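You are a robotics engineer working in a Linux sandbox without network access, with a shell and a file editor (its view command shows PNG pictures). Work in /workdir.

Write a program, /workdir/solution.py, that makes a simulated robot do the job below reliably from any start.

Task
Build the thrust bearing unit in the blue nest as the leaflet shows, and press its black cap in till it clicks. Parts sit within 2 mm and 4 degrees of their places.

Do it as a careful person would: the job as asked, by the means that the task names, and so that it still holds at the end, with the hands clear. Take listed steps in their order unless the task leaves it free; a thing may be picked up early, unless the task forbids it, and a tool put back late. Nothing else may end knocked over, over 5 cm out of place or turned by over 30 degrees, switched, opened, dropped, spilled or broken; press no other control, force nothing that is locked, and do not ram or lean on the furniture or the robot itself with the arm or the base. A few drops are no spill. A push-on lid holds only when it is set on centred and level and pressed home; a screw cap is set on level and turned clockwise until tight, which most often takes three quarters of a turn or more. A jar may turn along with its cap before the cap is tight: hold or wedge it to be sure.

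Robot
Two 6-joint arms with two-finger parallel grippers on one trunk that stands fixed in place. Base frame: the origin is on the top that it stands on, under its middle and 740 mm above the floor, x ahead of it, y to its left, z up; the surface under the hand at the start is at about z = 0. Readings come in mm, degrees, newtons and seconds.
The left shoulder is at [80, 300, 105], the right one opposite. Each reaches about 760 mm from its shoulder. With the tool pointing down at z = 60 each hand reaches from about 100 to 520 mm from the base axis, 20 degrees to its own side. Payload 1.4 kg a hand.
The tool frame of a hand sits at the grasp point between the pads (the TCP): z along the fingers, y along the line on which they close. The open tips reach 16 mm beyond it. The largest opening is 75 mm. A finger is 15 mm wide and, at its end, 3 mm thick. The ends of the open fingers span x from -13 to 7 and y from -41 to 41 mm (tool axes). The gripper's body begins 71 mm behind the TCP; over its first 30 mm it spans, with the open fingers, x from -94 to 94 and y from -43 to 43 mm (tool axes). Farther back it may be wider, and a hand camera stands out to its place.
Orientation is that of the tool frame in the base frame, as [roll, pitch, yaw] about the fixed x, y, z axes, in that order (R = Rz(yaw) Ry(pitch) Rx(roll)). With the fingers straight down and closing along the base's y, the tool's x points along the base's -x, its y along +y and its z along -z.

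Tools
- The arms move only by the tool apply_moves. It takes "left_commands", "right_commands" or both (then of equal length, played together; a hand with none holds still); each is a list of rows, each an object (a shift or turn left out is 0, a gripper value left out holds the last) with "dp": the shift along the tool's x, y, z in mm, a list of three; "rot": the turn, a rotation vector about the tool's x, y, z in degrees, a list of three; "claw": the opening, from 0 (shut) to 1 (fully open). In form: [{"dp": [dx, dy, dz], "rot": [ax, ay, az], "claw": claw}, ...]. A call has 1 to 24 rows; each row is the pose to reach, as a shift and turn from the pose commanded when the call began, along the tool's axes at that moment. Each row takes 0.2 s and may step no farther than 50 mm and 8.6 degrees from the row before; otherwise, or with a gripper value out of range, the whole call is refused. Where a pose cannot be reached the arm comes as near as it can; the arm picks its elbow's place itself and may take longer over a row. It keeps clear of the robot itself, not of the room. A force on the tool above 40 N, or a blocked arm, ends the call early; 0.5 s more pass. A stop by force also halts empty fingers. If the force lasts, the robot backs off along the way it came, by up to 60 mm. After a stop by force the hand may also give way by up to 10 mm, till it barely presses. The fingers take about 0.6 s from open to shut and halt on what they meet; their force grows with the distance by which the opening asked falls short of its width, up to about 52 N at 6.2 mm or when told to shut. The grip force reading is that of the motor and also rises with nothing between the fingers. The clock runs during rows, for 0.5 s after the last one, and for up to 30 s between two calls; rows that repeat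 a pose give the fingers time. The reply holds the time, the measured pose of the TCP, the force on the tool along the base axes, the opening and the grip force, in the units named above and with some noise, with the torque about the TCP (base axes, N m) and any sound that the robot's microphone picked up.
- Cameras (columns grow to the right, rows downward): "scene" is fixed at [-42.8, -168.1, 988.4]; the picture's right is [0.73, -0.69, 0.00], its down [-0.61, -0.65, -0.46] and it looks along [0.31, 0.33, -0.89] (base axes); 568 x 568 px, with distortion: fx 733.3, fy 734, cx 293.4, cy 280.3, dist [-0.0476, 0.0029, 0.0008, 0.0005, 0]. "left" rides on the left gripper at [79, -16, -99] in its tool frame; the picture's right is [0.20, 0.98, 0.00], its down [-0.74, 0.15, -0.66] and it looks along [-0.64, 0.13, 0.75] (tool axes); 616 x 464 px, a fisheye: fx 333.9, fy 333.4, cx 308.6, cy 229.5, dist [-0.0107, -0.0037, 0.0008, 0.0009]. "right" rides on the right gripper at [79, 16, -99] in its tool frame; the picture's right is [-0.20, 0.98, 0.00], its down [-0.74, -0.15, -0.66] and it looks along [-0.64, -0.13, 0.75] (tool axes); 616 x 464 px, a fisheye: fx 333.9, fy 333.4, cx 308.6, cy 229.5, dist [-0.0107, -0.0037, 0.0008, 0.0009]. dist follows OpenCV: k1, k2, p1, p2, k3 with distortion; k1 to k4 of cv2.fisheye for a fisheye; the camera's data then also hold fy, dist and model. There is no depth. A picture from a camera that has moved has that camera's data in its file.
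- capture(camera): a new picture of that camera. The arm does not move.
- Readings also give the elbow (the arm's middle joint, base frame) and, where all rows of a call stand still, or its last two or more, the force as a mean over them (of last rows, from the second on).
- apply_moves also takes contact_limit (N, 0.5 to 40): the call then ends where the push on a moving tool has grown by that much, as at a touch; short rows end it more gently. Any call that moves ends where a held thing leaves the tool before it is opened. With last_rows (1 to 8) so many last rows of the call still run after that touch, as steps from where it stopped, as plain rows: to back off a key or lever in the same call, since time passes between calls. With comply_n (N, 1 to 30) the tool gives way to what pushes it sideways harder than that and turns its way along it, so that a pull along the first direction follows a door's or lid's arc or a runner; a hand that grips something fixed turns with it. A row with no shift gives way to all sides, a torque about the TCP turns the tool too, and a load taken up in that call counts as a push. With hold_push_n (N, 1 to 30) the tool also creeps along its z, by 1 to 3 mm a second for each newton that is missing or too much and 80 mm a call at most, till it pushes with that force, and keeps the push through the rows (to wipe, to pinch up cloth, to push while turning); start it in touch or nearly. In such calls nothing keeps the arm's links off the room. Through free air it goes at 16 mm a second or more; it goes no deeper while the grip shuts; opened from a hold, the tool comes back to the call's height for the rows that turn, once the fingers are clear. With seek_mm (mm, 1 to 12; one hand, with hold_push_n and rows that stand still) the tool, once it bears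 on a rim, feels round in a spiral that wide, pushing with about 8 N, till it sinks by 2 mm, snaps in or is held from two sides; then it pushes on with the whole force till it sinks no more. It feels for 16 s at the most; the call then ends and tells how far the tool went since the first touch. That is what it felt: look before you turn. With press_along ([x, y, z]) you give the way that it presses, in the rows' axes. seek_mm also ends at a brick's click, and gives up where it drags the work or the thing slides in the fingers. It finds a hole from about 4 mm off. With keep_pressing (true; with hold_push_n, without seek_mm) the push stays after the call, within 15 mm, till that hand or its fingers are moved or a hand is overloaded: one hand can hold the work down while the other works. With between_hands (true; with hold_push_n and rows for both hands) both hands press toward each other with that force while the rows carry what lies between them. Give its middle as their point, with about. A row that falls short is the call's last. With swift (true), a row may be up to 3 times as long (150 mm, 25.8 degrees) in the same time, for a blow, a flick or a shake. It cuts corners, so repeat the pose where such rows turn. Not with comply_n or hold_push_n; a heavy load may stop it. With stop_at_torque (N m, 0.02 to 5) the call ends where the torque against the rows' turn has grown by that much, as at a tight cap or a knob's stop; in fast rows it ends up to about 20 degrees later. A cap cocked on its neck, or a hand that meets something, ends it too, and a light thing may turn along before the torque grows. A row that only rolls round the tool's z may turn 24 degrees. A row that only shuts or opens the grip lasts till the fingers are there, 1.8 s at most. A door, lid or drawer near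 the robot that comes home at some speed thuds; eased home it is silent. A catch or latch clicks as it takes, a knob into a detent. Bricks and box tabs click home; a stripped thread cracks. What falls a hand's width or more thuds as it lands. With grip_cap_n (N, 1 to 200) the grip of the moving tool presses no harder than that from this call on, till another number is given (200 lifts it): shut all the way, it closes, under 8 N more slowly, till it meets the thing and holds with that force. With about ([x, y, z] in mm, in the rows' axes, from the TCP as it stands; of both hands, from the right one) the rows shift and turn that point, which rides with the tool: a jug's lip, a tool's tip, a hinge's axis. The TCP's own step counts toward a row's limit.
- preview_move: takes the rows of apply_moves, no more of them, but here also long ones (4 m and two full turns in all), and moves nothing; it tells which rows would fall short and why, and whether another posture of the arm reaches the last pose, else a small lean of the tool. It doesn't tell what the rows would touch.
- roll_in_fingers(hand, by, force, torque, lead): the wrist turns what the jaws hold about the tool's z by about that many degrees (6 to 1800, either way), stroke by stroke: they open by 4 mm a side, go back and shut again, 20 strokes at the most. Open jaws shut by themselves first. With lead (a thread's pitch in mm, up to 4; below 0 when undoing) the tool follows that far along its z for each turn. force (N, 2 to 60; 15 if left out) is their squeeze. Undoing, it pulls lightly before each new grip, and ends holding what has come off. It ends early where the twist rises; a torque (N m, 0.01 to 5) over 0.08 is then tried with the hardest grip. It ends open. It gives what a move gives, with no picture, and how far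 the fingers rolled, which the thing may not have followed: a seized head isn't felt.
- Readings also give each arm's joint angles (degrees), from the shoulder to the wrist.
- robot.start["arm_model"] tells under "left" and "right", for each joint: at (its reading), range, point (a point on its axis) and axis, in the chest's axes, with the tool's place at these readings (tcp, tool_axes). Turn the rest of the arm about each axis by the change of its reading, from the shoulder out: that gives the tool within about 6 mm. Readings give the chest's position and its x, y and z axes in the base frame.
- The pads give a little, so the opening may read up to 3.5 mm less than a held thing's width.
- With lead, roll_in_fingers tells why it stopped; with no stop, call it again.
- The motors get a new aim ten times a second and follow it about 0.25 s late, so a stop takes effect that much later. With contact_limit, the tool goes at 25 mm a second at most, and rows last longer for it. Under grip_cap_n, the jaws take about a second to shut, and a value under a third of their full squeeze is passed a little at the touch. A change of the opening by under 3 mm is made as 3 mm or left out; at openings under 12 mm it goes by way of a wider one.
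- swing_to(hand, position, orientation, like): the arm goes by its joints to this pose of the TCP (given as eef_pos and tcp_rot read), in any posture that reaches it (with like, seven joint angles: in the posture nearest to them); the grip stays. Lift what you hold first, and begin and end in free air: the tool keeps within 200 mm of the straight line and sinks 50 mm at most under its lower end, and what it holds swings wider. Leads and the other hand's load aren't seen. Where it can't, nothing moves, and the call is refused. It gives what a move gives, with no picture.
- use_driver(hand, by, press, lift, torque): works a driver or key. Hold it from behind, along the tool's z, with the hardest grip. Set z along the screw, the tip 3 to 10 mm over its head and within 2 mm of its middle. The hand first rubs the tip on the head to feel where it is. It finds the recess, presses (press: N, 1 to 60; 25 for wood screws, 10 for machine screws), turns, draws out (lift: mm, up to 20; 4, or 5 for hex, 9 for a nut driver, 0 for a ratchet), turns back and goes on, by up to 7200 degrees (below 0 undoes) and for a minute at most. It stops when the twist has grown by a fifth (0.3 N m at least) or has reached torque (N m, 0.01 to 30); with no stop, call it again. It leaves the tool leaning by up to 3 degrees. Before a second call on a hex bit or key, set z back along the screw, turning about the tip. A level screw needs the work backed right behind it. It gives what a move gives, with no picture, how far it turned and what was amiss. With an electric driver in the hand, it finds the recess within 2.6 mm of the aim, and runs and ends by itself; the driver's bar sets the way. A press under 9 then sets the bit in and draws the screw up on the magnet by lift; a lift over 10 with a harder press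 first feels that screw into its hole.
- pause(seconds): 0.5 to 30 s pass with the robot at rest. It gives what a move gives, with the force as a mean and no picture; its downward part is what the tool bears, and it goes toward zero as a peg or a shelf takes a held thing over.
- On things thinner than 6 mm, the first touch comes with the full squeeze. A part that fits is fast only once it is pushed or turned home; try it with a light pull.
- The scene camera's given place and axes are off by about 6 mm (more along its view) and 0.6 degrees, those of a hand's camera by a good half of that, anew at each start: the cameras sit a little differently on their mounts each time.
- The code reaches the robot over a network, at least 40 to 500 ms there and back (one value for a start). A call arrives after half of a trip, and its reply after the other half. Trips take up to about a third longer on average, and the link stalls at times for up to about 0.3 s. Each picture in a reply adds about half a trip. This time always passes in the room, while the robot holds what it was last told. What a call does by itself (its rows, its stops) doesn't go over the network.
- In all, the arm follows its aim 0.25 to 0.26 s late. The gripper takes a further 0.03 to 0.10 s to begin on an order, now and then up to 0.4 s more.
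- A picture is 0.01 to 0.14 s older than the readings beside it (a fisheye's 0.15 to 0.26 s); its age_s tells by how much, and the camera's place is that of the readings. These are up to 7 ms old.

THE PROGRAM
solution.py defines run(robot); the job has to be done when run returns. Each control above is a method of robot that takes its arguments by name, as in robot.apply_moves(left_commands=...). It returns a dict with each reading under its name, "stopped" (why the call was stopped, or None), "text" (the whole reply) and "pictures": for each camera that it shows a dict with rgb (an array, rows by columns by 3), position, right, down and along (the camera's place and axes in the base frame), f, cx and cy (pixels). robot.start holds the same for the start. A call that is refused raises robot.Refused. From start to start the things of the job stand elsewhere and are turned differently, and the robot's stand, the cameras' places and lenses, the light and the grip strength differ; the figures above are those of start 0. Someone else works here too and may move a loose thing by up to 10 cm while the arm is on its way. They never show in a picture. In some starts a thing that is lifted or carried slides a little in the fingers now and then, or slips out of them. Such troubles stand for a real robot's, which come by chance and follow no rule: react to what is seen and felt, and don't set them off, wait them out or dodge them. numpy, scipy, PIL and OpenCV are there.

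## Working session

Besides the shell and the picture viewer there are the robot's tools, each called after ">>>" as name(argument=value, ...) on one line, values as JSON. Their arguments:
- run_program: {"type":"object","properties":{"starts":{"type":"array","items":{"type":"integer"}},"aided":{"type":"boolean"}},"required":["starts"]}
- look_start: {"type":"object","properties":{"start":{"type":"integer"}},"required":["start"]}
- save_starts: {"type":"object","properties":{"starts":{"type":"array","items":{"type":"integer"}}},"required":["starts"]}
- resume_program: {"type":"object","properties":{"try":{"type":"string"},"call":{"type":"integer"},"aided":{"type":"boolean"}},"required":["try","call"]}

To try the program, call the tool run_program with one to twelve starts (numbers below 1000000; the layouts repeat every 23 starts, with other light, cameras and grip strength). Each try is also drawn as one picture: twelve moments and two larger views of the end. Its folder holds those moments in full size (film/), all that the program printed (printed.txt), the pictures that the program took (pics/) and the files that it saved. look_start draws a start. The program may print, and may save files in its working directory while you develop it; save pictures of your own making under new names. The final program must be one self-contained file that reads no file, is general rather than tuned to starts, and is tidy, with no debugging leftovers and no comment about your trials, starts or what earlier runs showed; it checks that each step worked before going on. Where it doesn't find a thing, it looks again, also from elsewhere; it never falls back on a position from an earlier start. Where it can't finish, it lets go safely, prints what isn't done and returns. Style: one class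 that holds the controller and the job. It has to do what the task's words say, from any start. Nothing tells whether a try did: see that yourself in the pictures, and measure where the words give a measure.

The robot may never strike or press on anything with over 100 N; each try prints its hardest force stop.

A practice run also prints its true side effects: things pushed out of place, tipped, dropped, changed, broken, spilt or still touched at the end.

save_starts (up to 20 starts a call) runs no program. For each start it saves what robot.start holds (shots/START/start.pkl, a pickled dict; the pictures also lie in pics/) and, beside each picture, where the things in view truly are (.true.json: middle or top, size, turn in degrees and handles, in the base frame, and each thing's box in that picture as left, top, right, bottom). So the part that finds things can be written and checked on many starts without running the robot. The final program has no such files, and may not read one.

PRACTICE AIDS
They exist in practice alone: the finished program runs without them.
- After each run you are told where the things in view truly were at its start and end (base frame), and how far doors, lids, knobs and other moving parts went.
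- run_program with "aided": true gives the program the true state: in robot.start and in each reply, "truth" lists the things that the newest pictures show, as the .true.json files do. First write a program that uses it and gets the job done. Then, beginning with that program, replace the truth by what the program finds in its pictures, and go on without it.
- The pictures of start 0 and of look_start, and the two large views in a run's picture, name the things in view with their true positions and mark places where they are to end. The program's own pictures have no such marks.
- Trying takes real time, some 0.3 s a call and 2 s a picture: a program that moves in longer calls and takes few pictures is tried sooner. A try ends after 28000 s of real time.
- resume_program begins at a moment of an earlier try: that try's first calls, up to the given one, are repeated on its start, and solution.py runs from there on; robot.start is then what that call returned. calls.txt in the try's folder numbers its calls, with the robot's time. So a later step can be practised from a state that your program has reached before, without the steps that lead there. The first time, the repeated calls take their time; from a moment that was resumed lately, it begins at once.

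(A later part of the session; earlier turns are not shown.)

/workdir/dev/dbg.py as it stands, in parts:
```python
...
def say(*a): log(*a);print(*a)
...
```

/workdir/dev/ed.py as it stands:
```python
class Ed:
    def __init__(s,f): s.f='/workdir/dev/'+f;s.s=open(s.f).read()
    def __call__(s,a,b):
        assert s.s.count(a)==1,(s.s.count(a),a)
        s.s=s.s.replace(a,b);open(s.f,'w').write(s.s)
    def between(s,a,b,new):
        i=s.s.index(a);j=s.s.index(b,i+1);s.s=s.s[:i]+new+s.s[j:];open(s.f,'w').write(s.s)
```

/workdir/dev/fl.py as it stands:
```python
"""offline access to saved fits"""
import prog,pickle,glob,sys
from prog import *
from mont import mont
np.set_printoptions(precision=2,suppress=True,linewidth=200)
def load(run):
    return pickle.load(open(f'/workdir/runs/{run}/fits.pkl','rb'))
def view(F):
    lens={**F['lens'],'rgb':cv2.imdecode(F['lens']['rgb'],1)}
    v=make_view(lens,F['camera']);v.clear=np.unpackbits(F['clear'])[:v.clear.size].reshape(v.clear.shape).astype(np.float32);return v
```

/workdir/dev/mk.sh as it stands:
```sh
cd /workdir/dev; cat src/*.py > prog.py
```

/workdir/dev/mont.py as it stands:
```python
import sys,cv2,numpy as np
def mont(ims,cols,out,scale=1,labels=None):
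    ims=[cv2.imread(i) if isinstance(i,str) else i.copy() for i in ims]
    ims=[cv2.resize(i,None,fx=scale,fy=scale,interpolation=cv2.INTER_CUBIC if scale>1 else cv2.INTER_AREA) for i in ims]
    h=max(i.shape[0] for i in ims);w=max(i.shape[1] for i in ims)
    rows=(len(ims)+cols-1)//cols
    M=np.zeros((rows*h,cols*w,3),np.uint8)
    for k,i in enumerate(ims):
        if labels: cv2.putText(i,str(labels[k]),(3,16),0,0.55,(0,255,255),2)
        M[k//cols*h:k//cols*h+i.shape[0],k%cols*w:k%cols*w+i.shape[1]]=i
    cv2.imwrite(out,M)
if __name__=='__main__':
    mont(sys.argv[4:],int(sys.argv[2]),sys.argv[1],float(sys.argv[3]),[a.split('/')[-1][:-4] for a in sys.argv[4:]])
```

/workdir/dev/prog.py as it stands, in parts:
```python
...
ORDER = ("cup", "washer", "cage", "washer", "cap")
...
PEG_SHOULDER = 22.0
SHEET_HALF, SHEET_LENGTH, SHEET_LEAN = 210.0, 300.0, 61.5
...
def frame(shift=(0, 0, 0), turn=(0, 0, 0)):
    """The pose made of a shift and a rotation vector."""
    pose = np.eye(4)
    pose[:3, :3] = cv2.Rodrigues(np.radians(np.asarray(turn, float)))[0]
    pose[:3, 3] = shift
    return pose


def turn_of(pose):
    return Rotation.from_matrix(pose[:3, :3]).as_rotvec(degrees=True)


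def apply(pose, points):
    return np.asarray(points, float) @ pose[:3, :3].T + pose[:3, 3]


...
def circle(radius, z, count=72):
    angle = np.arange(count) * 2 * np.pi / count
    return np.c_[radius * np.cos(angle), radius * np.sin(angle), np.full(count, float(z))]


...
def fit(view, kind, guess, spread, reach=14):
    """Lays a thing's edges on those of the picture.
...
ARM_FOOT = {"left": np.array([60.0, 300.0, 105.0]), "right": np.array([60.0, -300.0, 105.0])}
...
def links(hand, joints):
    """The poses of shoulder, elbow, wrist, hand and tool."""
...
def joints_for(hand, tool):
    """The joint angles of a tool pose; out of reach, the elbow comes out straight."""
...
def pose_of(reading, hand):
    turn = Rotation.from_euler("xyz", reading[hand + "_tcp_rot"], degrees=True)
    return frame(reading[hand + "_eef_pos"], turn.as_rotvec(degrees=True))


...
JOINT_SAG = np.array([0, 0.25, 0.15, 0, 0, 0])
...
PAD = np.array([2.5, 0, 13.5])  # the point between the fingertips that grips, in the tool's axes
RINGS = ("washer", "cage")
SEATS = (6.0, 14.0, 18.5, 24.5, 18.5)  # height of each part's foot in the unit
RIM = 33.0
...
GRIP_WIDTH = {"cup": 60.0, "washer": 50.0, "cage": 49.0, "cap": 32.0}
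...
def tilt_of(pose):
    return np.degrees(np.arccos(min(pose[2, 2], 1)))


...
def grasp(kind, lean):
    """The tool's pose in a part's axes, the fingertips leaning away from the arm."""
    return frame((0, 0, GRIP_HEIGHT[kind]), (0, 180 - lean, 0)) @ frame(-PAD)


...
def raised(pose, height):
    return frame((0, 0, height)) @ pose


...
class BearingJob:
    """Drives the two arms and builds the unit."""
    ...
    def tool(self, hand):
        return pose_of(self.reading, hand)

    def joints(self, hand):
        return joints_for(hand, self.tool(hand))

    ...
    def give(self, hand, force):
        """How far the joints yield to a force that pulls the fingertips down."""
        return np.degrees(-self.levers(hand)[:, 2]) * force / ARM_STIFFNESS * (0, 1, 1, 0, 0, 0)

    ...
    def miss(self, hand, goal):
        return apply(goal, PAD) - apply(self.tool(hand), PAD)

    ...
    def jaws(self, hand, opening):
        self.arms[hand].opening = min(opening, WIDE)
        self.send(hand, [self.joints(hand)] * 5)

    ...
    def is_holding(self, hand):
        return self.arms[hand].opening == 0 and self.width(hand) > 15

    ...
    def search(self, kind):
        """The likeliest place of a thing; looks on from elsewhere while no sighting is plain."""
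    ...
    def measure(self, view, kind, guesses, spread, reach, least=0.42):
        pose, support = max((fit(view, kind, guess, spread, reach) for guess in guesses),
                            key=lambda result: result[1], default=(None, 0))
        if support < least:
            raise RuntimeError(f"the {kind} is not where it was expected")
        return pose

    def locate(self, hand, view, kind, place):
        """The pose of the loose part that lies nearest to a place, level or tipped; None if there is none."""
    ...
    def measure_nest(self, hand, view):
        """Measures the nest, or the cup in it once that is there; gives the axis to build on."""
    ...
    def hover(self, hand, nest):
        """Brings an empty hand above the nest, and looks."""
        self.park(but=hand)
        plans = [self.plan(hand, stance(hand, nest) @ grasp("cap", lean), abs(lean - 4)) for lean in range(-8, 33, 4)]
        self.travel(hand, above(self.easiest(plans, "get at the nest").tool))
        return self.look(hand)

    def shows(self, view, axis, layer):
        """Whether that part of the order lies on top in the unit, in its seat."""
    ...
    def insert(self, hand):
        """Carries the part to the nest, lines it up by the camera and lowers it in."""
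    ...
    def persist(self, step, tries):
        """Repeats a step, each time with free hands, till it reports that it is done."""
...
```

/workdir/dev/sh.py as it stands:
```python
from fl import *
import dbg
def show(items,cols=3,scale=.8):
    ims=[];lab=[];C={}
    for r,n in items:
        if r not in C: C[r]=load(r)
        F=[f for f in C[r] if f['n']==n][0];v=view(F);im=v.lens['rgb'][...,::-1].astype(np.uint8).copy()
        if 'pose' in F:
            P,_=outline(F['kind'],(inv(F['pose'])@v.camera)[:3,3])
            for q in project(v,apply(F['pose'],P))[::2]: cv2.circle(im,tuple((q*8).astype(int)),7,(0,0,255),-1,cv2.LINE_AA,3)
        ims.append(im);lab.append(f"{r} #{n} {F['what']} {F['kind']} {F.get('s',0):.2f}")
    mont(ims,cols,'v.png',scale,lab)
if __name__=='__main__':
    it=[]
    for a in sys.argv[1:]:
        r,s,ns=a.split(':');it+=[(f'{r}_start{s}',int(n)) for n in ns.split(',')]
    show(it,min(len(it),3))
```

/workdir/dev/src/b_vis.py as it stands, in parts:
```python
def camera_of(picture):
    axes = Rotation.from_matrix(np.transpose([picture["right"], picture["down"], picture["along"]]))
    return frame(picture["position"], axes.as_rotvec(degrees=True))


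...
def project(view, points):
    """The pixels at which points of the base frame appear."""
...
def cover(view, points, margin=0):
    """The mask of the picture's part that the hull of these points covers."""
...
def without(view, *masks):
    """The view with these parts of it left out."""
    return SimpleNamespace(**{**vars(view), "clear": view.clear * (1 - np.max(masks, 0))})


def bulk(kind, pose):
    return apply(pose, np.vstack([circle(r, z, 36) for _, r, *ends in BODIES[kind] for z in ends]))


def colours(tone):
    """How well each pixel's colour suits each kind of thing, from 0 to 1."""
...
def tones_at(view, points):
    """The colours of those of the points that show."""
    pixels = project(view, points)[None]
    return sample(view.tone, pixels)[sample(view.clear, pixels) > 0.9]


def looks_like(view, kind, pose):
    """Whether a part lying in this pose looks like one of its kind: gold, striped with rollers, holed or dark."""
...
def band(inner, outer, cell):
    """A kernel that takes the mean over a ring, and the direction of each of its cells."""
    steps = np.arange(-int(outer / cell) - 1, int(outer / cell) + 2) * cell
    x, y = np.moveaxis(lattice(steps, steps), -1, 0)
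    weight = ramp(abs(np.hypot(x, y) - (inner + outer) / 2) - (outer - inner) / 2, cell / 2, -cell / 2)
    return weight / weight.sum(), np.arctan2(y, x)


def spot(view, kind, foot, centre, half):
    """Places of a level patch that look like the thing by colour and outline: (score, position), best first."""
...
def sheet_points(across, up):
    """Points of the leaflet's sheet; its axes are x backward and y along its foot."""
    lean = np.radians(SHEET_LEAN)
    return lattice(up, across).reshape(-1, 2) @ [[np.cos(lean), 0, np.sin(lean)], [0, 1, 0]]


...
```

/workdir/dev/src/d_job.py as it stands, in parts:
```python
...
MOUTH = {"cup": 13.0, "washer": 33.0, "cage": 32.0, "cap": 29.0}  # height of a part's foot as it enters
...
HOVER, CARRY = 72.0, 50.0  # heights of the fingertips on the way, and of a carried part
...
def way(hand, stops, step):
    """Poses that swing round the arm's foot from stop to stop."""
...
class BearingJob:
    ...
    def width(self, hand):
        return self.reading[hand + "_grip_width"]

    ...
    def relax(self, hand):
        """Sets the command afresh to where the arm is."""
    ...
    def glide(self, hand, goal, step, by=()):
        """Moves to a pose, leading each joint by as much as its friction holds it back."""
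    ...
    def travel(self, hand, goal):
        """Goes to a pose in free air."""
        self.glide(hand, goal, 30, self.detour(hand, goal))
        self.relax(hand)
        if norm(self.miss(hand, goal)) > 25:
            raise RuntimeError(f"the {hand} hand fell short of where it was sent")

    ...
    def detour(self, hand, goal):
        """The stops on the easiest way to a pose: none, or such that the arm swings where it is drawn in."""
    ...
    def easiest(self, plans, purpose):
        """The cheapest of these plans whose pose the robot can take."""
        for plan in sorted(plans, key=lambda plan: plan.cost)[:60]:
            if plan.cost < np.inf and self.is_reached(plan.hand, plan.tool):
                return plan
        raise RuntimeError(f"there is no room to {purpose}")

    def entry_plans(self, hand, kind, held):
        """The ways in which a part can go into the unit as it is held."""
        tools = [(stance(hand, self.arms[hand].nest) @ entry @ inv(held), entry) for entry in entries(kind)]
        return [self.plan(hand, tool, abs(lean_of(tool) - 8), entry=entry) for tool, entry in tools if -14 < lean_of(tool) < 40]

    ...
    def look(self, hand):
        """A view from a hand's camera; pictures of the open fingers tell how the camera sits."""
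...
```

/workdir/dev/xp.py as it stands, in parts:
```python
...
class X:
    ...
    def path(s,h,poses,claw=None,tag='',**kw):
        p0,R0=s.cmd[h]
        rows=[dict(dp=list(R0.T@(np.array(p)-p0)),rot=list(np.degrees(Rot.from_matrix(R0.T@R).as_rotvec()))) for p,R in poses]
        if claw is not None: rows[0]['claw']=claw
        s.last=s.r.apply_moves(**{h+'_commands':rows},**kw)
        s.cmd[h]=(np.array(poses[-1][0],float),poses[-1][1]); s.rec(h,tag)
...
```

```bash
cd /workdir/dev; cat > t1.py <<'E'
from fl import *
for r,n in (('018_start48',116),('017_start4',59),('018_start80',23),('018_start80',24)):
    F=[f for f in load(r) if f['n']==n][0];v=view(F);k=F['kind'];level=frame(turn=turn_of(F['nest']))
    print(r,v.camera[:3,3])
    for foot in (0,22):
        for sc,p in spot(v,k,foot,F['place'],(30,30))[:4]:
            ray=p-v.camera[:3,3];ray/=norm(ray)
            print(foot,round(sc,2),p,end=' -> ')
            for sp,re in (((8,8,10,1.5,1.5,.01),14),((20,20,15,1.5,1.5,.01),20),((30,30,20,1.5,1.5,.01),20)):
                pose,s=fit(v,k,frame(p)@level,sp,re);print(pose[:3,3].round(),round(s,2),end=' ')
            print()
E
python3 t1.py
```

```text
018_start48 [ 509.24 -389.54  130.3 ]
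0 0.43 [ 724.5 -494.     0. ] -> [ 723. -499.    4.] 0.26 [ 728. -499.    2.] 0.28 [ 729. -499.    1.] 0.28 
22 0.33 [ 681.  -468.5   22. ] -> [ 679. -465.   30.] 0.28 [ 697. -471.   22.] 0.25 [ 697. -471.   22.] 0.25 
017_start4 [481.94 294.23 152.87]
0 0.29 [579.  299.5   0. ] -> [581. 300.  -5.] 0.44 [570. 294.  17.] 0.49 [564. 294.  25.] 0.83 
22 0.55 [567.  293.5  22. ] -> [564. 294.  25.] 0.83 [564. 294.  25.] 0.83 [564. 294.  25.] 0.83 
018_start80 [ 257.27 -225.49  185.06]
0 0.35 [ 405.91 -277.92    0.  ] -> [ 409. -285.    6.] 0.26 [ 427. -290.  -23.] 0.32 [ 427. -290.  -24.] 0.33 
22 0.33 [ 390.91 -271.92   22.  ] -> [ 392. -278.   25.] 0.24 [ 394. -281.   28.] 0.28 [ 393. -281.   29.] 0.26 
018_start80 [ 252.83 -233.8   177.23]
0 0.43 [ 405.45 -281.19    0.  ] -> [ 407. -283.    3.] 0.26 [ 426. -291.  -24.] 0.31 [ 427. -291.  -24.] 0.31 
22 0.36 [ 388.95 -273.69   22.  ] -> [ 397. -281.   13.] 0.28 [ 400. -282.   10.] 0.29 [ 411. -283.    3.] 0.28 
```

```bash
cd /workdir/dev; cp -r src src_v2; python3 - <<'E'
from ed import Ed
e=Ed('src/b_vis.py')
e.between('''    light, warm, pale = np.median(face, 0)
    contrast''','def band(','''    light, warm, pale = np.median(face, 0)
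    contrast = np.median(face, 0) - np.median(middle, 0)
    striped = np.median(abs(face[4:, 1] - face[:-4, 1])) > 0.15
    gold, green = warm - 4 * pale > 0.9, pale < 0.07 and warm < 0.25
    grey = warm > -0.25 and not (striped or gold or green)
    holed = norm(contrast[1:]) > 0.12
    return {"cup": gold, "cage": striped, "cap": grey and light < -0.2 and not holed,
            "washer": grey and (holed or contrast[0] > 0.25 and light > -0.55)}[kind]


''')
e=Ed('src/d_job.py')
e("self.first_views, self.hints, self.ruled_out = [], [], []","self.first_views, self.hints, self.vain_places, self.vain_grasps = [], [], [], []")
e.between("    def levers(self, hand):","    def give(",'''    def focus(self, hand):
        """The point that is steered, in the tool's axes: the foot of a held part, or else the fingertips."""
        return self.load.held[:3, 3] if self.is_holding(hand) else PAD

    def levers(self, hand):
        """How the steered point moves for one degree of each joint."""
        return np.array([self.miss(hand, links(hand, self.joints(hand) + step)[-1]) for step in np.eye(6)])

''')
e("return apply(goal, PAD) - apply(self.tool(hand), PAD)","return apply(goal - self.tool(hand), self.focus(hand))")
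e("Brings the fingertips to where they are in a pose,","Brings the steered point to where it is in a pose,")
e('''                    cost += 120 * (1 - colours(tones)["bench"]).sum() / len(tips)
''','''                    cost += 120 * (1 - colours(tones)["bench"]).sum() / len(tips) + 50 * self.clash(hand, kind, tool)
                cost += 40 * sum(norm((tool - vain)[:3, 3]) < 15 and norm(turn_of(inv(vain) @ tool)) < 20
                                 for vain in self.vain_grasps)
''')
e('''    def grasp_plan(self''','''    def clash(self, hand, kind, tool):
        """How deep the fingers would reach into the unit in taking a part."""
        fingers = [(x, side * (GRIP_WIDTH[kind] / 2 + y), 16 - back) for back in range(0, 33, 8) for side in (-1, 1)
                   for x in np.linspace(-5 - back, 6, 4) for y in (0, 12 + back / 5)]
        x, y, z = apply(inv(self.arms[hand].nest) @ tool, fingers).T
        return np.minimum(33 - np.hypot(x, y), RIM - 1 - z).clip(0).max() * (self.done > 0)

    def grasp_plan(self''')
e.between('''        """Where a view shows such a thing''',"    def search(",'''        """Where a view shows such a thing on the bench; places that were tried in vain count for less."""
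        sheet = apply(self.leaflet, sheet_points(np.linspace(-SHEET_HALF, SHEET_HALF, 5), [20, 150, SHEET_LENGTH]))
        found = [sighting for foot in {0, PEG_SHOULDER * (kind in RINGS)}
                 for sighting in spot(without(view, cover(view, sheet)), kind, foot, (380, 0), (330, 600))]
        barred = [(foot, 100) for foot in ARM_FOOT.values()]
        barred += [(arm.nest[:3, 3], 35) for arm in self.arms.values() if kind in RINGS]
        return [(score * 0.7 ** sum(norm((place - vain)[:2]) < 35 for vain in self.vain_places), place)
                for score, place in found if all(norm((place - other)[:2]) > gap for other, gap in barred)]

''')
e('''            self.ruled_out = []
            raise RuntimeError(f"no {kind} is to be seen")''','''            raise RuntimeError(f"no {kind} is to be seen")''')
e('''            fits = [fit(view, kind, frame(found) @ level, (8, 8, 10, 1.5, 1.5, 0.01))]
''','''            toward = (view.camera[:3, 3] - found) * (1, 1, 0)
            fits = [fit(view, kind, frame(found + share * toward) @ level, (10, 10, 10, 1.5, 1.5, 0.01), 16)
                    for share in (0, 0.1, 0.2, 0.3)]
''')
e('''            if support > 0.48 and -10 < pose[2, 3] < 42 and looks_like(view, kind, pose):
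                poses.append((round(norm(pose[:2, 3] - place[:2]) / 40) - support, pose))
''','''            if support > 0.5 and -12 < pose[2, 3] < 42 and looks_like(view, kind, pose):
                poses.append((norm(project(view, pose[:3, 3]) - project(view, place)) / 200 - support, pose))
''')
e('''        guesses = [frame(found, (0, 0, yaw)) for _, found in spot(view, "nest", 0, place, (30, 30))[:1]
                   for yaw in range(0, 180, 15)]
        self.arms[hand].nest = self.measure(view, "nest", guesses, (8, 8, 10, 3, 3, 8), 20, 0.5)
''','''        guesses = [frame(found, (0, 0, yaw)) for _, found in spot(view, "nest", 0, place, (30, 30))[:1]
                   for yaw in range(0, 180, 15)]
        if self.done and guesses:
            view = without(view, cover(view, bulk("cup", raised(guesses[0], SEATS[0])), 12))
        self.arms[hand].nest = self.measure(view, "nest", guesses, (8, 8, 10, 3, 3, 8), 20, 0.45)
''')
e('''        self.ruled_out.append(place)
        self.near_hand''','''        self.vain_places.append(place)
        self.near_hand''')
e("self.leaflet, self.ruled_out = self.scene_shift @ self.leaflet, []","self.leaflet, self.vain_places = self.scene_shift @ self.leaflet, []")
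e('''        self.ruled_out.append(place)
        plan =''','''        self.vain_places.append(place)
        plan =''')
e('''        if part is None:
            raise RuntimeError(f"no {kind} lies where one seemed to be")
        self.ruled_out.pop()
        on_peg = kind in RINGS and abs(part[2, 3] - PEG_SHOULDER) < 6
''','''        if part is None:
            self.vain_grasps.append(plan.tool)
            raise RuntimeError(f"no {kind} lies where one seemed to be")
        self.vain_places.pop()
        on_peg = (kind in RINGS and -6 < part[2, 3] - PEG_SHOULDER < 9
                  and norm((part - self.arms[hand].nest)[:2, 3]) > 80)
''')
e('''        hold = grasp(kind, plan.lean)
''','''        self.vain_grasps.append(plan.tool)
        hold = grasp(kind, plan.lean)
''')
e('''        self.jaws(hand, 0)
        self.last_hand = hand
''','''        self.load, self.last_hand = SimpleNamespace(kind=kind, held=inv(hold)), hand
        self.jaws(hand, 0)
''')
e('''        self.load = SimpleNamespace(kind=kind, held=inv(hold))
        self.ruled_out = []
''','''        self.vain_places, self.vain_grasps = [], []
''')
e("self.hints.append(apply(self.tool(hand), PAD))","self.hints.append(apply(self.tool(hand), PAD) * (1, 1, 0))")
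e('''        view = self.hover(hand, self.arms[hand].nest)
        if not self.shows(view, self.measure_nest(hand, view), len(ORDER) - 1):
            raise RuntimeError("the cap does not sit straight")
        if not self.clicked:
            raise RuntimeError("the cap has not clicked")
''','''        if not self.clicked:
            self.done, self.last_hand = len(ORDER) - 1, hand
            self.persist(self.add_part, 8)
            raise RuntimeError("the cap has not clicked")
        view = self.hover(hand, self.arms[hand].nest)
        if not self.shows(view, self.measure_nest(hand, view), len(ORDER) - 1):
            raise RuntimeError("the cap does not sit straight")
''')
E
sh mk.sh; grep -n ruled_out prog.py; cat > r1.py <<'E'
"""replays locate and shows on saved runs"""
from fl import *
import re
from multiprocessing import Pool
cv2.setNumThreads(1)
def job(r):
    out=[];L=open(f'../runs/{r}/log.txt').read();J=BearingJob.__new__(BearingJob)
    for F in load(r):
        if F['what']=='locate':
            J.arms={'h':SimpleNamespace(nest=F['nest'])};pl=np.array(F['place']);pl[2]*=pl[2]<30
            p=J.locate('h',view(F),F['kind'],pl);was=' ok ' in re.search(rf'LOCATE#{F["n"]} .*',L)[0]
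            if (p is not None)!=was or was and (norm((p-F['pose'])[:3,3])>3 or tilt_of(inv(p)@F['pose'])>4): out.append((r,F['n'],F['kind'],'locate',was,F['pose'][:3,3].round(),None if p is None else p[:3,3].round()))
        if F['what']=='shows':
            was=' True ' in re.search(rf'SHOWS#{F["n"]} .*',L)[0];v=view(F)
            now=[bool(J.shows(v,F['axis'],l)) for l in range(5)]
            if now[F['layer']]!=was or was and sum(now)>1: out.append((r,F['n'],F['layer'],'shows',was,now))
    return out
if __name__=='__main__':
    R=[f.split('/')[-1] for a in sys.argv[1:] for f in sorted(glob.glob(f'../runs/{a}*'))]
    for o in Pool(2).map(job,R,1):
        for x in o: print(*x)
E
time OMP_NUM_THREADS=1 python3 r1.py 016 017 018
```

```text
017_start4 59 cage locate True [583. 300.  -5.] [564. 294.  25.]
017_start7 44 washer locate True [ 277. -176.   39.] None
018_start16 370 cap locate True [274. 104.  21.] None
real	1m14.128s
user	2m17.435s
sys	0m1.065s
```

```bash
cd /workdir/dev; cat > t1.py <<'E'
from fl import *
F=[f for f in load('018_start48') if f['n']==116][0];v=view(F);k='cap';level=frame(turn=turn_of(F['nest']))
for foot in (0,22):
    for sc,p in spot(v,k,foot,F['place'],(30,30))[:4]:
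        for sh in (0,.1,.2,.3,.4,.5):
            pose,s=fit(v,k,frame(p+sh*(v.camera[:3,3]-p)*(1,1,0))@level,(10,10,10,1.5,1.5,.01),16);print(foot,sh,pose[:3,3].round(),round(s,2),looks_like(v,k,pose),np.median(tones_at(v,apply(pose,circle(20,18.7))),0))
E
python3 t1.py
```

```text
0 0 [ 727. -499.    2.] 0.27 True [-1.76  0.02  0.14]
0 0.1 [ 716. -483.    5.] 0.27 True [-1.04  0.02  0.17]
0 0.2 [ 692. -474.    3.] 0.32 False [-1.5   0.04  0.06]
0 0.3 [ 664. -462.    8.] 0.23 False [-1.03  0.03  0.01]
0 0.4 [ 643. -457.   -3.] 0.09 False [-0.18  0.   -0.  ]
0 0.5 [ 622. -438.    4.] 0.03 False [-0.01  0.   -0.  ]
22 0 [ 679. -465.   30.] 0.29 True [-1.35  0.02  0.16]
22 0.1 [ 664. -459.   23.] 0.32 False [-1.58  0.03  0.07]
22 0.2 [ 645. -454.   26.] 0.31 False [-0.94  0.03  0.03]
22 0.3 [ 633. -444.   23.] 0.15 False [-0.57  0.02  0.  ]
22 0.4 [ 613. -438.   25.] 0.08 False [-0.15  0.   -0.  ]
22 0.5 [ 598. -427.   26.] 0.05 False [-0.03  0.   -0.01]
```

```bash
cd /workdir/dev; grep -E -B3 "LOCATE#116|TROUBLE c302" ../runs/018_start48/log.txt | cut -c1-200; sed -n '258,263p;299,303p' ../runs/018_start48/calls.txt | cut -c1-250; python3 sh.py 018:48:116,135,136
```

```text
SEARCH c258 cap [ 628.  -434.5    0. ]
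PLAN c259 take the cap right [ 623.1 -433.3   37.8] lean 32 32 twist 0 cost 89 strain 0 previews 1
  c260 glide right [ 623.1 -433.3   88.7] by [] strain 26 miss [ 2.7 -1.2 15. ] dq [-0.1 -1.9  1.  -1.3 -0.1 -0.3]
LOCATE#116 c262 cap NONE sup 0.40 at [ 665.9 -460.8   37.3] tilt [1.4 1. ] tone -1.25 0.03 0.16 place [ 628.  -434.5    0. ]
--
PLAN c299 take the cap right [ 622.3 -453.3   50.7] lean 35 32 twist 0 cost 76 strain 0 previews 1
  c300 glide right [ 622.3 -453.3   85.7] by [] strain 0 miss [-2.8  0.5  5. ] dq [-0.1 -0.9  0.5  0.4 -0.1 -0.1]
    fit#136 c302 cap sup 0.18 at [ 628.5 -454.2    8.3] tilt [-2.1  1.9] d [ 1.6 -0.9 -4.8] [ 0.3 -0.2  0. ]
TROUBLE c302 done=4 the cap is not where it was expected
258 320.5 s capture
259 321.3 s preview_move
260 325.6 s apply_moves
261 326.5 s swing_to
262 326.7 s capture
263 332.3 s apply_moves
299 381.3 s preview_move
300 383.8 s apply_moves
301 384.7 s swing_to
302 384.9 s capture
303 386.6 s apply_moves
```

View /workdir/dev/v.png

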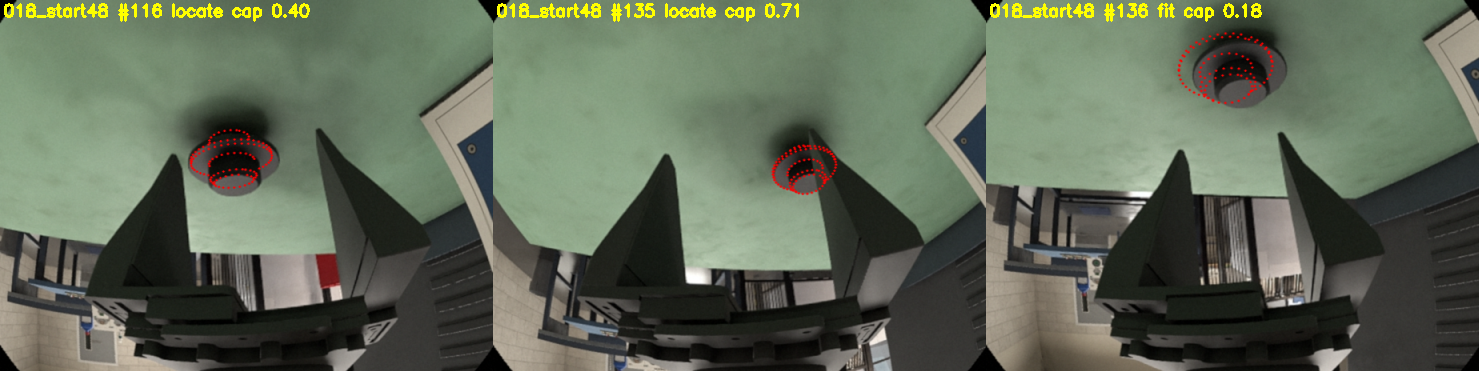

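```bash
cd /workdir/dev; cat > t1.py <<'E'
from fl import *
for F in load('018_start48'):
    if F['n'] in (108,116,135,136,155,156,157):
        c=camera_of(F['lens']);print(F['n'],c[:3,3],c[:3,2],'elev %.1f'%np.degrees(np.arcsin(c[2,2])),F['camera'][:3,3],F['lens'].get('age_s'))
E
python3 t1.py; grep -n -B8 "LOCATE#116" ../runs/018_start48/log.txt | cut -c1-250
```

```text
108 [ 432.8 -413.4  156.7] [ 0.71 -0.39 -0.58] elev -35.7 [ 436.24 -413.72  159.69] 0.245
116 [ 508.5 -389.8  129.1] [ 0.89 -0.34 -0.31] elev -17.9 [ 509.24 -389.54  130.3 ] 0.244
135 [ 434.1 -413.5  162.9] [ 0.72 -0.4  -0.56] elev -34.0 [ 436.9  -413.99  165.5 ] 0.22
136 [ 506.3 -403.7  127.5] [ 0.89 -0.39 -0.25] elev -14.5 [ 507.97 -404.14  130.88] 0.237
155 [ 432.6 -412.8  155.6] [ 0.71 -0.4  -0.59] elev -35.9 [ 435.53 -413.1   158.56] 0.23
156 [ 503.5 -405.2  105.4] [ 0.88 -0.38 -0.28] elev -16.2 [ 506.67 -405.47  110.64] 0.24
157 [ 508.2 -399.9   95.5] [ 0.89 -0.37 -0.26] elev -15.1 [ 510.06 -399.34   98.55] 0.232
249-    seen# 112 cap fisheye [(0.25, 626, -574, 0)]
250-  c254 glide right [ 230.  -298.5  125. ] by [] strain 0 miss [-0.7 -0.1  2.8] dq [-0.  -0.8 -0.2  0.2 -0.  -0. ]
251-    seen# 113 cap radial [(1.08, 628, -434, 0), (0.55, 475, -304, 0), (0.47, 58, 224, 0), (0.45, 71, -226, 0), (0.43, 212, 27, 0)]
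252-    seen# 114 cap fisheye [(0.49, 211, 27, 0), (0.35, 248, 548, 0), (0.3, 139, 479, 0), (0.26, 493, 332, 0), (0.23, 176, 516, 0)]
253-    seen# 115 cap fisheye [(0.41, 293, -140, 0), (0.35, 110, -481, 0), (0.33, 251, -62, 0), (0.3, 511, -623, 0), (0.26, 215, -602, 0)]
254-SEARCH c258 cap [ 628.  -434.5    0. ]
255-PLAN c259 take the cap right [ 623.1 -433.3   37.8] lean 32 32 twist 0 cost 89 strain 0 previews 1
256-  c260 glide right [ 623.1 -433.3   88.7] by [] strain 26 miss [ 2.7 -1.2 15. ] dq [-0.1 -1.9  1.  -1.3 -0.1 -0.3]
257:LOCATE#116 c262 cap NONE sup 0.40 at [ 665.9 -460.8   37.3] tilt [1.4 1. ] tone -1.25 0.03 0.16 place [ 628.  -434.5    0. ]
```

```bash
cd /workdir; cp solution.py dev/stub.py; cat > solution.py <<'E'
import sys; sys.path.insert(0,'/workdir/dev')
from prog import *
def run(robot):
    def p(t,o): print(t,o['time_s'],o['right_eef_pos'],o['right_tcp_rot'],o['right_joint angles'],o['right_ft_force'])
    o=robot.start;p('start',o)
    robot.capture(camera='right')
    c=links('right',joints_for('right',pose_of(o,'right'))-JOINT_SAG)[-1]
    o=robot.swing_to(hand='right',position=c[:3,3].tolist(),orientation=Rotation.from_matrix(c[:3,:3]).as_euler('xyz',degrees=True).tolist());p('swing',o)
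    for k in range(3):
        o=robot.capture(camera='right');p('cap',o)
        o=robot.pause(seconds=.5);p('pause',o)
E
```

```text
(no output)
```

>>> resume_program(try="018_start48", call=260, aided=true)

```text
start 48: the program crashed; ended at 327 s after 3 calls; force stops 0; side effects: none; picture: runs/022_start48/film.png
truly, at the start (base frame, mm): plated bearing cup middle [253.0, -271.0, 14.0], turned 78.0 degrees; bearing washer middle [277.0, -123.0, 24.0], turned -63.0 degrees; roller cage middle [207.0, 12.0, 25.0], turned -63.0 degrees; bearing washer middle [242.0, -56.0, 24.0], turned -63.0 degrees; dust cap middle [526.0, -468.0, 17.0], turned 177.0 degrees; leaflet middle [586.0, -88.0, 133.0], turned -51.0 degrees; peg board middle [242.0, -56.0, 13.0], turned -63.0 degrees
truly, at the end (base frame, mm): plated bearing cup middle [339.0, -227.0, 20.0], turned 85.0 degrees; bearing washer middle [339.0, -227.0, 27.0], turned -103.0 degrees; dust cap middle [622.0, -441.0, 17.0], turned 179.0 degrees; leaflet middle [586.0, -88.0, 133.0], turned -51.0 degrees; peg board middle [242.0, -56.0, 13.0], turned -63.0 degrees
start 325.6 [625.7, -434.4, 103.7] [-179.9, 34.2, 167.0] [-13.4, 58.7, 0.0, 25.5, 61.7, 90.0, -0.3] [-4.3, 2.3, -0.7]
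swing 326.8 [615.2, -432.3, 74.8] [-179.9, 29.2, 166.9] [-13.4, 60.7, 0.0, 26.6, 63.5, 89.9, -0.3] [0.8, -0.1, -0.9]
Traceback (most recent call last):
  File "solution.py", line 10, in run
    o=robot.capture(camera='right');p('cap',o)
                                    ~^^^^^^^^^
  File "solution.py", line 4, in p
    def p(t,o): print(t,o['time_s'],o['right_eef_pos'],o['right_tcp_rot'],o['right_joint angles'],o['right_ft_force'])
                        ~^^^^^^^^^^
KeyError: 'time_s'
```

```bash
cd /workdir; sed -i "s/;p('cap',o)/;print(o['pictures']['right']['position'],o['pictures']['right']['along'])/" solution.py; sed -i "s/p('swing',o)/p('swing',o);print(c[:3,3],lean_of(c),o['text'][-400:])/" solution.py
```

```text
(no output)
```

>>> resume_program(try="018_start48", call=260, aided=true)

```text
start 48: the program ran to its end; ended at 331 s after 8 calls; force stops 0; side effects: none; picture: runs/023_start48/film.png
truly, at the start (base frame, mm): plated bearing cup middle [253.0, -271.0, 14.0], turned 78.0 degrees; bearing washer middle [277.0, -123.0, 24.0], turned -63.0 degrees; roller cage middle [207.0, 12.0, 25.0], turned -63.0 degrees; bearing washer middle [242.0, -56.0, 24.0], turned -63.0 degrees; dust cap middle [526.0, -468.0, 17.0], turned 177.0 degrees; leaflet middle [586.0, -88.0, 133.0], turned -51.0 degrees; peg board middle [242.0, -56.0, 13.0], turned -63.0 degrees
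truly, at the end (base frame, mm): plated bearing cup middle [339.0, -227.0, 20.0], turned 85.0 degrees; bearing washer middle [339.0, -227.0, 16.0], turned -88.0 degrees; roller cage middle [340.0, -227.0, 22.0], turned -115.0 degrees; bearing washer middle [339.0, -227.0, 27.0], turned -103.0 degrees; dust cap middle [622.0, -441.0, 17.0], turned 179.0 degrees; leaflet middle [586.0, -88.0, 133.0], turned -51.0 degrees; peg board middle [242.0, -56.0, 13.0], turned -63.0 degrees
start 325.6 [625.7, -434.4, 103.7] [-179.9, 34.2, 167.0] [-13.4, 58.7, 0.0, 25.5, 61.7, 90.0, -0.3] [-4.3, 2.3, -0.7]
swing 326.8 [619.3, -433.0, 81.6] [-179.9, 30.7, 167.0] [-13.4, 60.3, 0.0, 26.2, 62.8, 89.9, -0.3] [4.1, -0.9, 0.5]
[ 626.05052515 -434.48332997  107.03266258] 34.59999149992918 .9, 309.7, 359.9]
right_eef_pos: [619.3, -433.0, 81.6]
right_tcp_rot: [-179.9, 30.7, 167.0]
right_ft_force: [4.1, -0.9, 0.5]
right_moment: [0.0, 0.02, -0.03]
right_grip_width: 75.0
right_grip_force: 0.1
right_joint angles: [-13.4, 60.3, 0.0, 26.2, 62.8, 89.9, -0.3]
right_elbow: [302.9, -358.1, 235.9]
chest position: [-0.1, 0.0, 105.0]
chest axes: [[1.0, 0.0, 0.0], [0.0, 1.0, 0.0], [0.0, 0.0, 1.0]]
[ 506.8 -389.6  122.1] [ 0.8799 -0.3417 -0.3301]
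pause 328.2 [624.6, -434.7, 92.7] [-179.9, 33.0, 166.9] [-13.4, 59.1, 0.0, 26.8, 61.1, 89.9, -0.3] [-1.4, 1.0, -0.7]
[ 510.6 -391.   132.9] [ 0.8944 -0.3459 -0.2834]
pause 329.5 [624.7, -434.7, 93.0] [-179.9, 33.1, 166.9] [-13.4, 59.0, 0.0, 26.8, 61.1, 89.9, -0.3] [-0.9, 0.4, -1.2]
[ 510.6 -391.1  133.1] [ 0.8946 -0.3459 -0.2828]
pause 330.9 [624.7, -434.7, 93.3] [-179.9, 33.1, 166.9] [-13.4, 59.0, 0.0, 26.8, 61.1, 89.9, -0.3] [-0.7, 0.7, -1.1]
```

```bash
cd /workdir; cp dev/stub.py solution.py; rm -rf runs/022* runs/023* runs/012* runs/013* runs/014*; cat runs/01[678]*/log.txt | grep -E "^   !" | sed 's/[0-9.]\+/N/g' | cut -c1-330 | sort | uniq -c | sort -rn | head -20; python3 - <<'E'
import glob,numpy as np
D=[]
for f in glob.glob('/workdir/runs/01[678]*/calls.txt'):
    L=[l.split() for l in open(f) if l[0].isdigit()]
    for a,b in zip(L,L[1:]):
        if b[3]=='swing_to': D.append((round(float(b[1])-float(a[1]),1),f.split('/')[-2],b[0]))
D.sort();print(len(D),D[:3],D[len(D)//2],D[-8:])
E
```

```text
     26    !call N apply_moves None ['heard: snap']
      5    !call N apply_moves stopped in row N (right hand): the held thing left the tool; the commanded pose is now the measured one ['stopped in row N (right hand): the held thing left the tool; the commanded pose is now the measured one']
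      5    !call N apply_moves stopped in row N (left hand): the held thing left the tool; the commanded pose is now the measured one ['stopped in row N (left hand): the held thing left the tool; the commanded pose is now the measured one']
1312 [(0.7, '016_start19', '125'), (0.7, '016_start19', '175'), (0.7, '016_start19', '178')] (0.9, '017_start0', '29') [(1.3, '016_start11', '325'), (1.3, '017_start12', '26'), (1.3, '018_start10', '216'), (1.3, '018_start10', '94'), (1.4, '016_start11', '4'), (1.4, '017_start7', '4'), (1.4, '018_start10', '143'), (1.5, '018_start10', '4')]
```

```bash
cd /workdir/dev; python3 - <<'E'
from ed import Ed
e=Ed('src/d_job.py')
e('''        """Sets the command afresh to where the arm is."""
''','''        """Sets the command afresh to where the arm is; not with a stretched arm, which would lurch."""
        if self.joints(hand)[2] < 45:
            return
''')
e('''        self.glide(hand, goal, 30, self.detour(hand, goal))
        self.relax(hand)
''','''        self.glide(hand, goal, 30, self.detour(hand, goal))
''')
e('''        for height in (22, 0):
            part = self.measure(self.look(hand), kind, [part], (3, 3, 3, 1, 1, 0.01), 16)
''','''        for height, doubt in ((22, 5), (0, 3)):
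            part = self.measure(self.look(hand), kind, [part], (doubt, doubt, doubt, 1, 1, 0.01), 5 * doubt)
''')
e=Ed('dbg.py')
e('''def run(robot,wrap''','''def dropper(seed):
    def wrap(cls):
        class D(cls):
            rng=np.random.default_rng(seed);drops={}
            def insert(s,hand):
                if s.arms[hand].knows_nest and not s.drops.get(s.done) and s.rng.random()<.8:
                    s.drops[s.done]=1;k=s.load.kind
                    goal=raised(s.easiest(s.entry_plans(hand,k,s.load.held),'drop').tool,CARRY-MOUTH[k])
                    path=way(hand,[s.tool(hand),*s.detour(hand,goal),goal],5)
                    u=s.rng.random();i=int(s.rng.random()*min(16,len(path)))
                    i=i if u<.3 else len(path)-1-i if u<.85 else int(s.rng.random()*len(path))
                    s.travel(hand,path[i]);say('DROP',s.robot.n,k,'at',(s.tool(hand)@s.load.held)[:3,3],'from nest %.0f'%norm((s.tool(hand)@s.load.held-s.arms[hand].nest)[:2,3]))
                    s.jaws(hand,s.width(hand)+8);s.jaws(hand,0);raise RuntimeError('test drop')
                s.drops[s.done]=1
                super().insert(hand)
        return D
    return wrap
def run_drops(robot): run(robot,dropper(int(robot.start['pictures']['scene']['rgb'].sum())))
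def run(robot,wrap''')
E
sh mk.sh; python3 -c "import dbg"; rm -rf ../runs/016*
```

```text
(no output)
```

>>> run_program(starts=[16,103,80,48,200,209,218,234], aided=true)

```text
start 16: the program ran to its end; ended at 324 s after 252 calls; force stops 0; side effects: none; picture: runs/024_start16/film.png
truly, at the start (base frame, mm): plated bearing cup middle [239.0, -87.0, 14.0], turned -15.0 degrees; bearing washer middle [393.0, 179.0, 24.0], turned -88.0 degrees; roller cage middle [387.0, 331.0, 25.0], turned -88.0 degrees; bearing washer middle [390.0, 255.0, 24.0], turned -88.0 degrees; dust cap middle [283.0, -222.0, 17.0], turned -23.0 degrees; peg board middle [390.0, 255.0, 13.0], turned -88.0 degrees; leaflet middle [594.0, 50.0, 133.0], turned -87.0 degrees
truly, at the end (base frame, mm): plated bearing cup middle [280.0, 100.0, 20.0], turned 8.0 degrees; dust cap middle [280.0, 100.0, 34.0], turned 19.0 degrees; peg board middle [390.0, 255.0, 13.0], turned -88.0 degrees; leaflet middle [594.0, 50.0, 133.0], turned -87.0 degrees
The unit is built, and its cap has clicked in.
MOVED []
END calls 252 time 324.2 done 5 clicked True

start 103: the program ran to its end; ended at 326 s after 244 calls; force stops 0; side effects: none; picture: runs/024_start103/film.png
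truly, at the start (base frame, mm): plated bearing cup middle [451.0, -334.0, 14.0], turned -39.0 degrees; bearing washer middle [205.0, -158.0, 24.0], turned -58.0 degrees; roller cage middle [125.0, -29.0, 25.0], turned -58.0 degrees; bearing washer middle [165.0, -93.0, 24.0], turned -58.0 degrees; dust cap middle [634.0, -337.0, 17.0], turned -176.0 degrees; leaflet middle [413.0, 10.0, 133.0], turned -47.0 degrees; peg board middle [165.0, -93.0, 13.0], turned -58.0 degrees
truly, at the end (base frame, mm): plated bearing cup middle [339.0, -226.0, 20.0], turned -20.0 degrees; dust cap middle [339.0, -226.0, 34.0], turned -163.0 degrees; peg board middle [165.0, -93.0, 13.0], turned -58.0 degrees; leaflet middle [413.0, 10.0, 133.0], turned -47.0 degrees
The unit is built, and its cap has clicked in.
MOVED []
END calls 244 time 325.6 done 5 clicked True

start 80: the program ran to its end; ended at 481 s after 359 calls; force stops 0; side effects: none; picture: runs/024_start80/film.png
truly, at the start (base frame, mm): plated bearing cup middle [451.0, -334.0, 14.0], turned -39.0 degrees; bearing washer middle [205.0, -158.0, 24.0], turned -58.0 degrees; roller cage middle [125.0, -29.0, 25.0], turned -58.0 degrees; bearing washer middle [165.0, -93.0, 24.0], turned -58.0 degrees; dust cap middle [634.0, -337.0, 17.0], turned -176.0 degrees; leaflet middle [413.0, 10.0, 133.0], turned -47.0 degrees; peg board middle [165.0, -93.0, 13.0], turned -58.0 degrees
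truly, at the end (base frame, mm): plated bearing cup middle [339.0, -226.0, 20.0], turned -7.0 degrees; dust cap middle [339.0, -226.0, 34.0], turned 180.0 degrees; peg board middle [165.0, -93.0, 13.0], turned -58.0 degrees; leaflet middle [413.0, 10.0, 133.0], turned -47.0 degrees
TROUBLE c44 done=0 stopped in row 7 (right hand): the held thing left the tool; the commanded pose is now the measured one
TROUBLE c51 done=0 no cup lies where one seemed to be
TROUBLE c165 done=2 stopped in row 6 (right hand): the held thing left the tool; the commanded pose is now the measured one
TROUBLE c263 done=4 the cap is not where it was expected
TROUBLE c285 done=4 there is no room to put the cap in as it is held
SETDOWN c285 right cap
The unit is built, and its cap has clicked in.
MOVED []
END calls 359 time 480.7 done 5 clicked True

start 48: the program ran to its end; ended at 332 s after 253 calls; force stops 0; side effects: none; picture: runs/024_start48/film.png
truly, at the start (base frame, mm): plated bearing cup middle [253.0, -271.0, 14.0], turned 78.0 degrees; bearing washer middle [277.0, -123.0, 24.0], turned -63.0 degrees; roller cage middle [207.0, 12.0, 25.0], turned -63.0 degrees; bearing washer middle [242.0, -56.0, 24.0], turned -63.0 degrees; dust cap middle [526.0, -468.0, 17.0], turned 177.0 degrees; leaflet middle [586.0, -88.0, 133.0], turned -51.0 degrees; peg board middle [242.0, -56.0, 13.0], turned -63.0 degrees
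truly, at the end (base frame, mm): plated bearing cup middle [339.0, -227.0, 20.0], turned 85.0 degrees; bearing washer middle [339.0, -226.0, 16.0], turned -87.0 degrees; roller cage middle [339.0, -227.0, 22.0], turned -113.0 degrees; bearing washer middle [339.0, -227.0, 27.0], turned -102.0 degrees; dust cap middle [339.0, -227.0, 34.0], turned -147.0 degrees; peg board middle [242.0, -56.0, 13.0], turned -63.0 degrees; leaflet middle [586.0, -88.0, 133.0], turned -51.0 degrees
The unit is built, and its cap has clicked in.
MOVED []
END calls 253 time 332.2 done 5 clicked True

start 200: the program ran to its end; ended at 375 s after 285 calls; force stops 0; side effects: none; picture: runs/024_start200/film.png
truly, at the start (base frame, mm): plated bearing cup middle [239.0, -87.0, 14.0], turned -15.0 degrees; bearing washer middle [393.0, 179.0, 24.0], turned -88.0 degrees; roller cage middle [387.0, 331.0, 25.0], turned -88.0 degrees; bearing washer middle [390.0, 255.0, 24.0], turned -88.0 degrees; dust cap middle [283.0, -222.0, 17.0], turned -23.0 degrees; peg board middle [390.0, 255.0, 13.0], turned -88.0 degrees; leaflet middle [594.0, 50.0, 133.0], turned -87.0 degrees
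truly, at the end (base frame, mm): plated bearing cup middle [280.0, 100.0, 20.0], turned -4.0 degrees; dust cap middle [280.0, 100.0, 34.0], turned 21.0 degrees; peg board middle [390.0, 255.0, 13.0], turned -88.0 degrees; leaflet middle [594.0, 50.0, 133.0], turned -87.0 degrees
TROUBLE c226 done=4 stopped in row 6 (right hand): the held thing left the tool; the commanded pose is now the measured one
The unit is built, and its cap has clicked in.
MOVED []
END calls 285 time 375.2 done 5 clicked True

start 209: the program ran to its end; ended at 461 s after 271 calls; force stops 0; side effects: none; picture: runs/024_start209/film.png
truly, at the start (base frame, mm): plated bearing cup middle [253.0, -271.0, 14.0], turned 78.0 degrees; bearing washer middle [277.0, -123.0, 24.0], turned -63.0 degrees; roller cage middle [207.0, 12.0, 25.0], turned -63.0 degrees; bearing washer middle [242.0, -56.0, 24.0], turned -63.0 degrees; dust cap middle [526.0, -468.0, 17.0], turned 177.0 degrees; leaflet middle [586.0, -88.0, 133.0], turned -51.0 degrees; peg board middle [242.0, -56.0, 13.0], turned -63.0 degrees
truly, at the end (base frame, mm): plated bearing cup middle [339.0, -226.0, 20.0], turned 84.0 degrees; bearing washer middle [339.0, -226.0, 16.0], turned -88.0 degrees; roller cage middle [339.0, -227.0, 22.0], turned -113.0 degrees; bearing washer middle [339.0, -227.0, 27.0], turned -103.0 degrees; dust cap middle [339.0, -226.0, 34.0], turned -145.0 degrees; peg board middle [241.0, -56.0, 13.0], turned -62.0 degrees; leaflet middle [586.0, -88.0, 133.0], turned -51.0 degrees
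The unit is built, and its cap has clicked in.
MOVED []
END calls 271 time 460.1 done 5 clicked True

start 218: the program ran to its end; ended at 503 s after 343 calls; force stops 0; side effects: none; picture: runs/024_start218/film.png
truly, at the start (base frame, mm): plated bearing cup middle [451.0, -334.0, 14.0], turned -39.0 degrees; bearing washer middle [205.0, -158.0, 24.0], turned -58.0 degrees; roller cage middle [125.0, -29.0, 25.0], turned -58.0 degrees; bearing washer middle [165.0, -93.0, 24.0], turned -58.0 degrees; dust cap middle [634.0, -337.0, 17.0], turned -176.0 degrees; leaflet middle [413.0, 10.0, 133.0], turned -47.0 degrees; peg board middle [165.0, -93.0, 13.0], turned -58.0 degrees
truly, at the end (base frame, mm): plated bearing cup middle [339.0, -226.0, 20.0], turned 102.0 degrees; dust cap middle [339.0, -226.0, 34.0], turned 172.0 degrees; peg board middle [165.0, -93.0, 13.0], turned -58.0 degrees; leaflet middle [413.0, 10.0, 133.0], turned -47.0 degrees
TROUBLE c40 done=0 stopped in row 7 (right hand): the held thing left the tool; the commanded pose is now the measured one
TROUBLE c47 done=0 no cup lies where one seemed to be
TROUBLE c67 done=0 stopped in row 7 (right hand): the held thing left the tool; the commanded pose is now the measured one
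TROUBLE c94 done=0 stopped in row 7 (right hand): the held thing left the tool; the commanded pose is now the measured one
TROUBLE c101 done=0 no cup lies where one seemed to be
TROUBLE c278 done=4 the cap is not where it was expected
The unit is built, and its cap has clicked in.
MOVED []
END calls 343 time 502.4 done 5 clicked True

start 234: the program ran to its end; ended at 403 s after 286 calls; force stops 0; side effects: none; picture: runs/024_start234/film.png
truly, at the start (base frame, mm): plated bearing cup middle [151.0, -27.0, 14.0], turned -116.0 degrees; bearing washer middle [429.0, 221.0, 24.0], turned -150.0 degrees; roller cage middle [560.0, 298.0, 25.0], turned -150.0 degrees; bearing washer middle [495.0, 259.0, 24.0], turned -150.0 degrees; dust cap middle [339.0, 120.0, 17.0], turned 78.0 degrees; peg board middle [495.0, 259.0, 13.0], turned -150.0 degrees; leaflet middle [525.0, -3.0, 133.0], turned -136.0 degrees
truly, at the end (base frame, mm): plated bearing cup middle [268.0, 156.0, 20.0], turned -77.0 degrees; dust cap middle [268.0, 156.0, 34.0], turned 88.0 degrees; peg board middle [495.0, 259.0, 13.0], turned -150.0 degrees; leaflet middle [525.0, -3.0, 133.0], turned -136.0 degrees
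TROUBLE c230 done=4 the cap is not where it was expected
The unit is built, and its cap has clicked in.
MOVED []
END calls 286 time 402.9 done 5 clicked True
```

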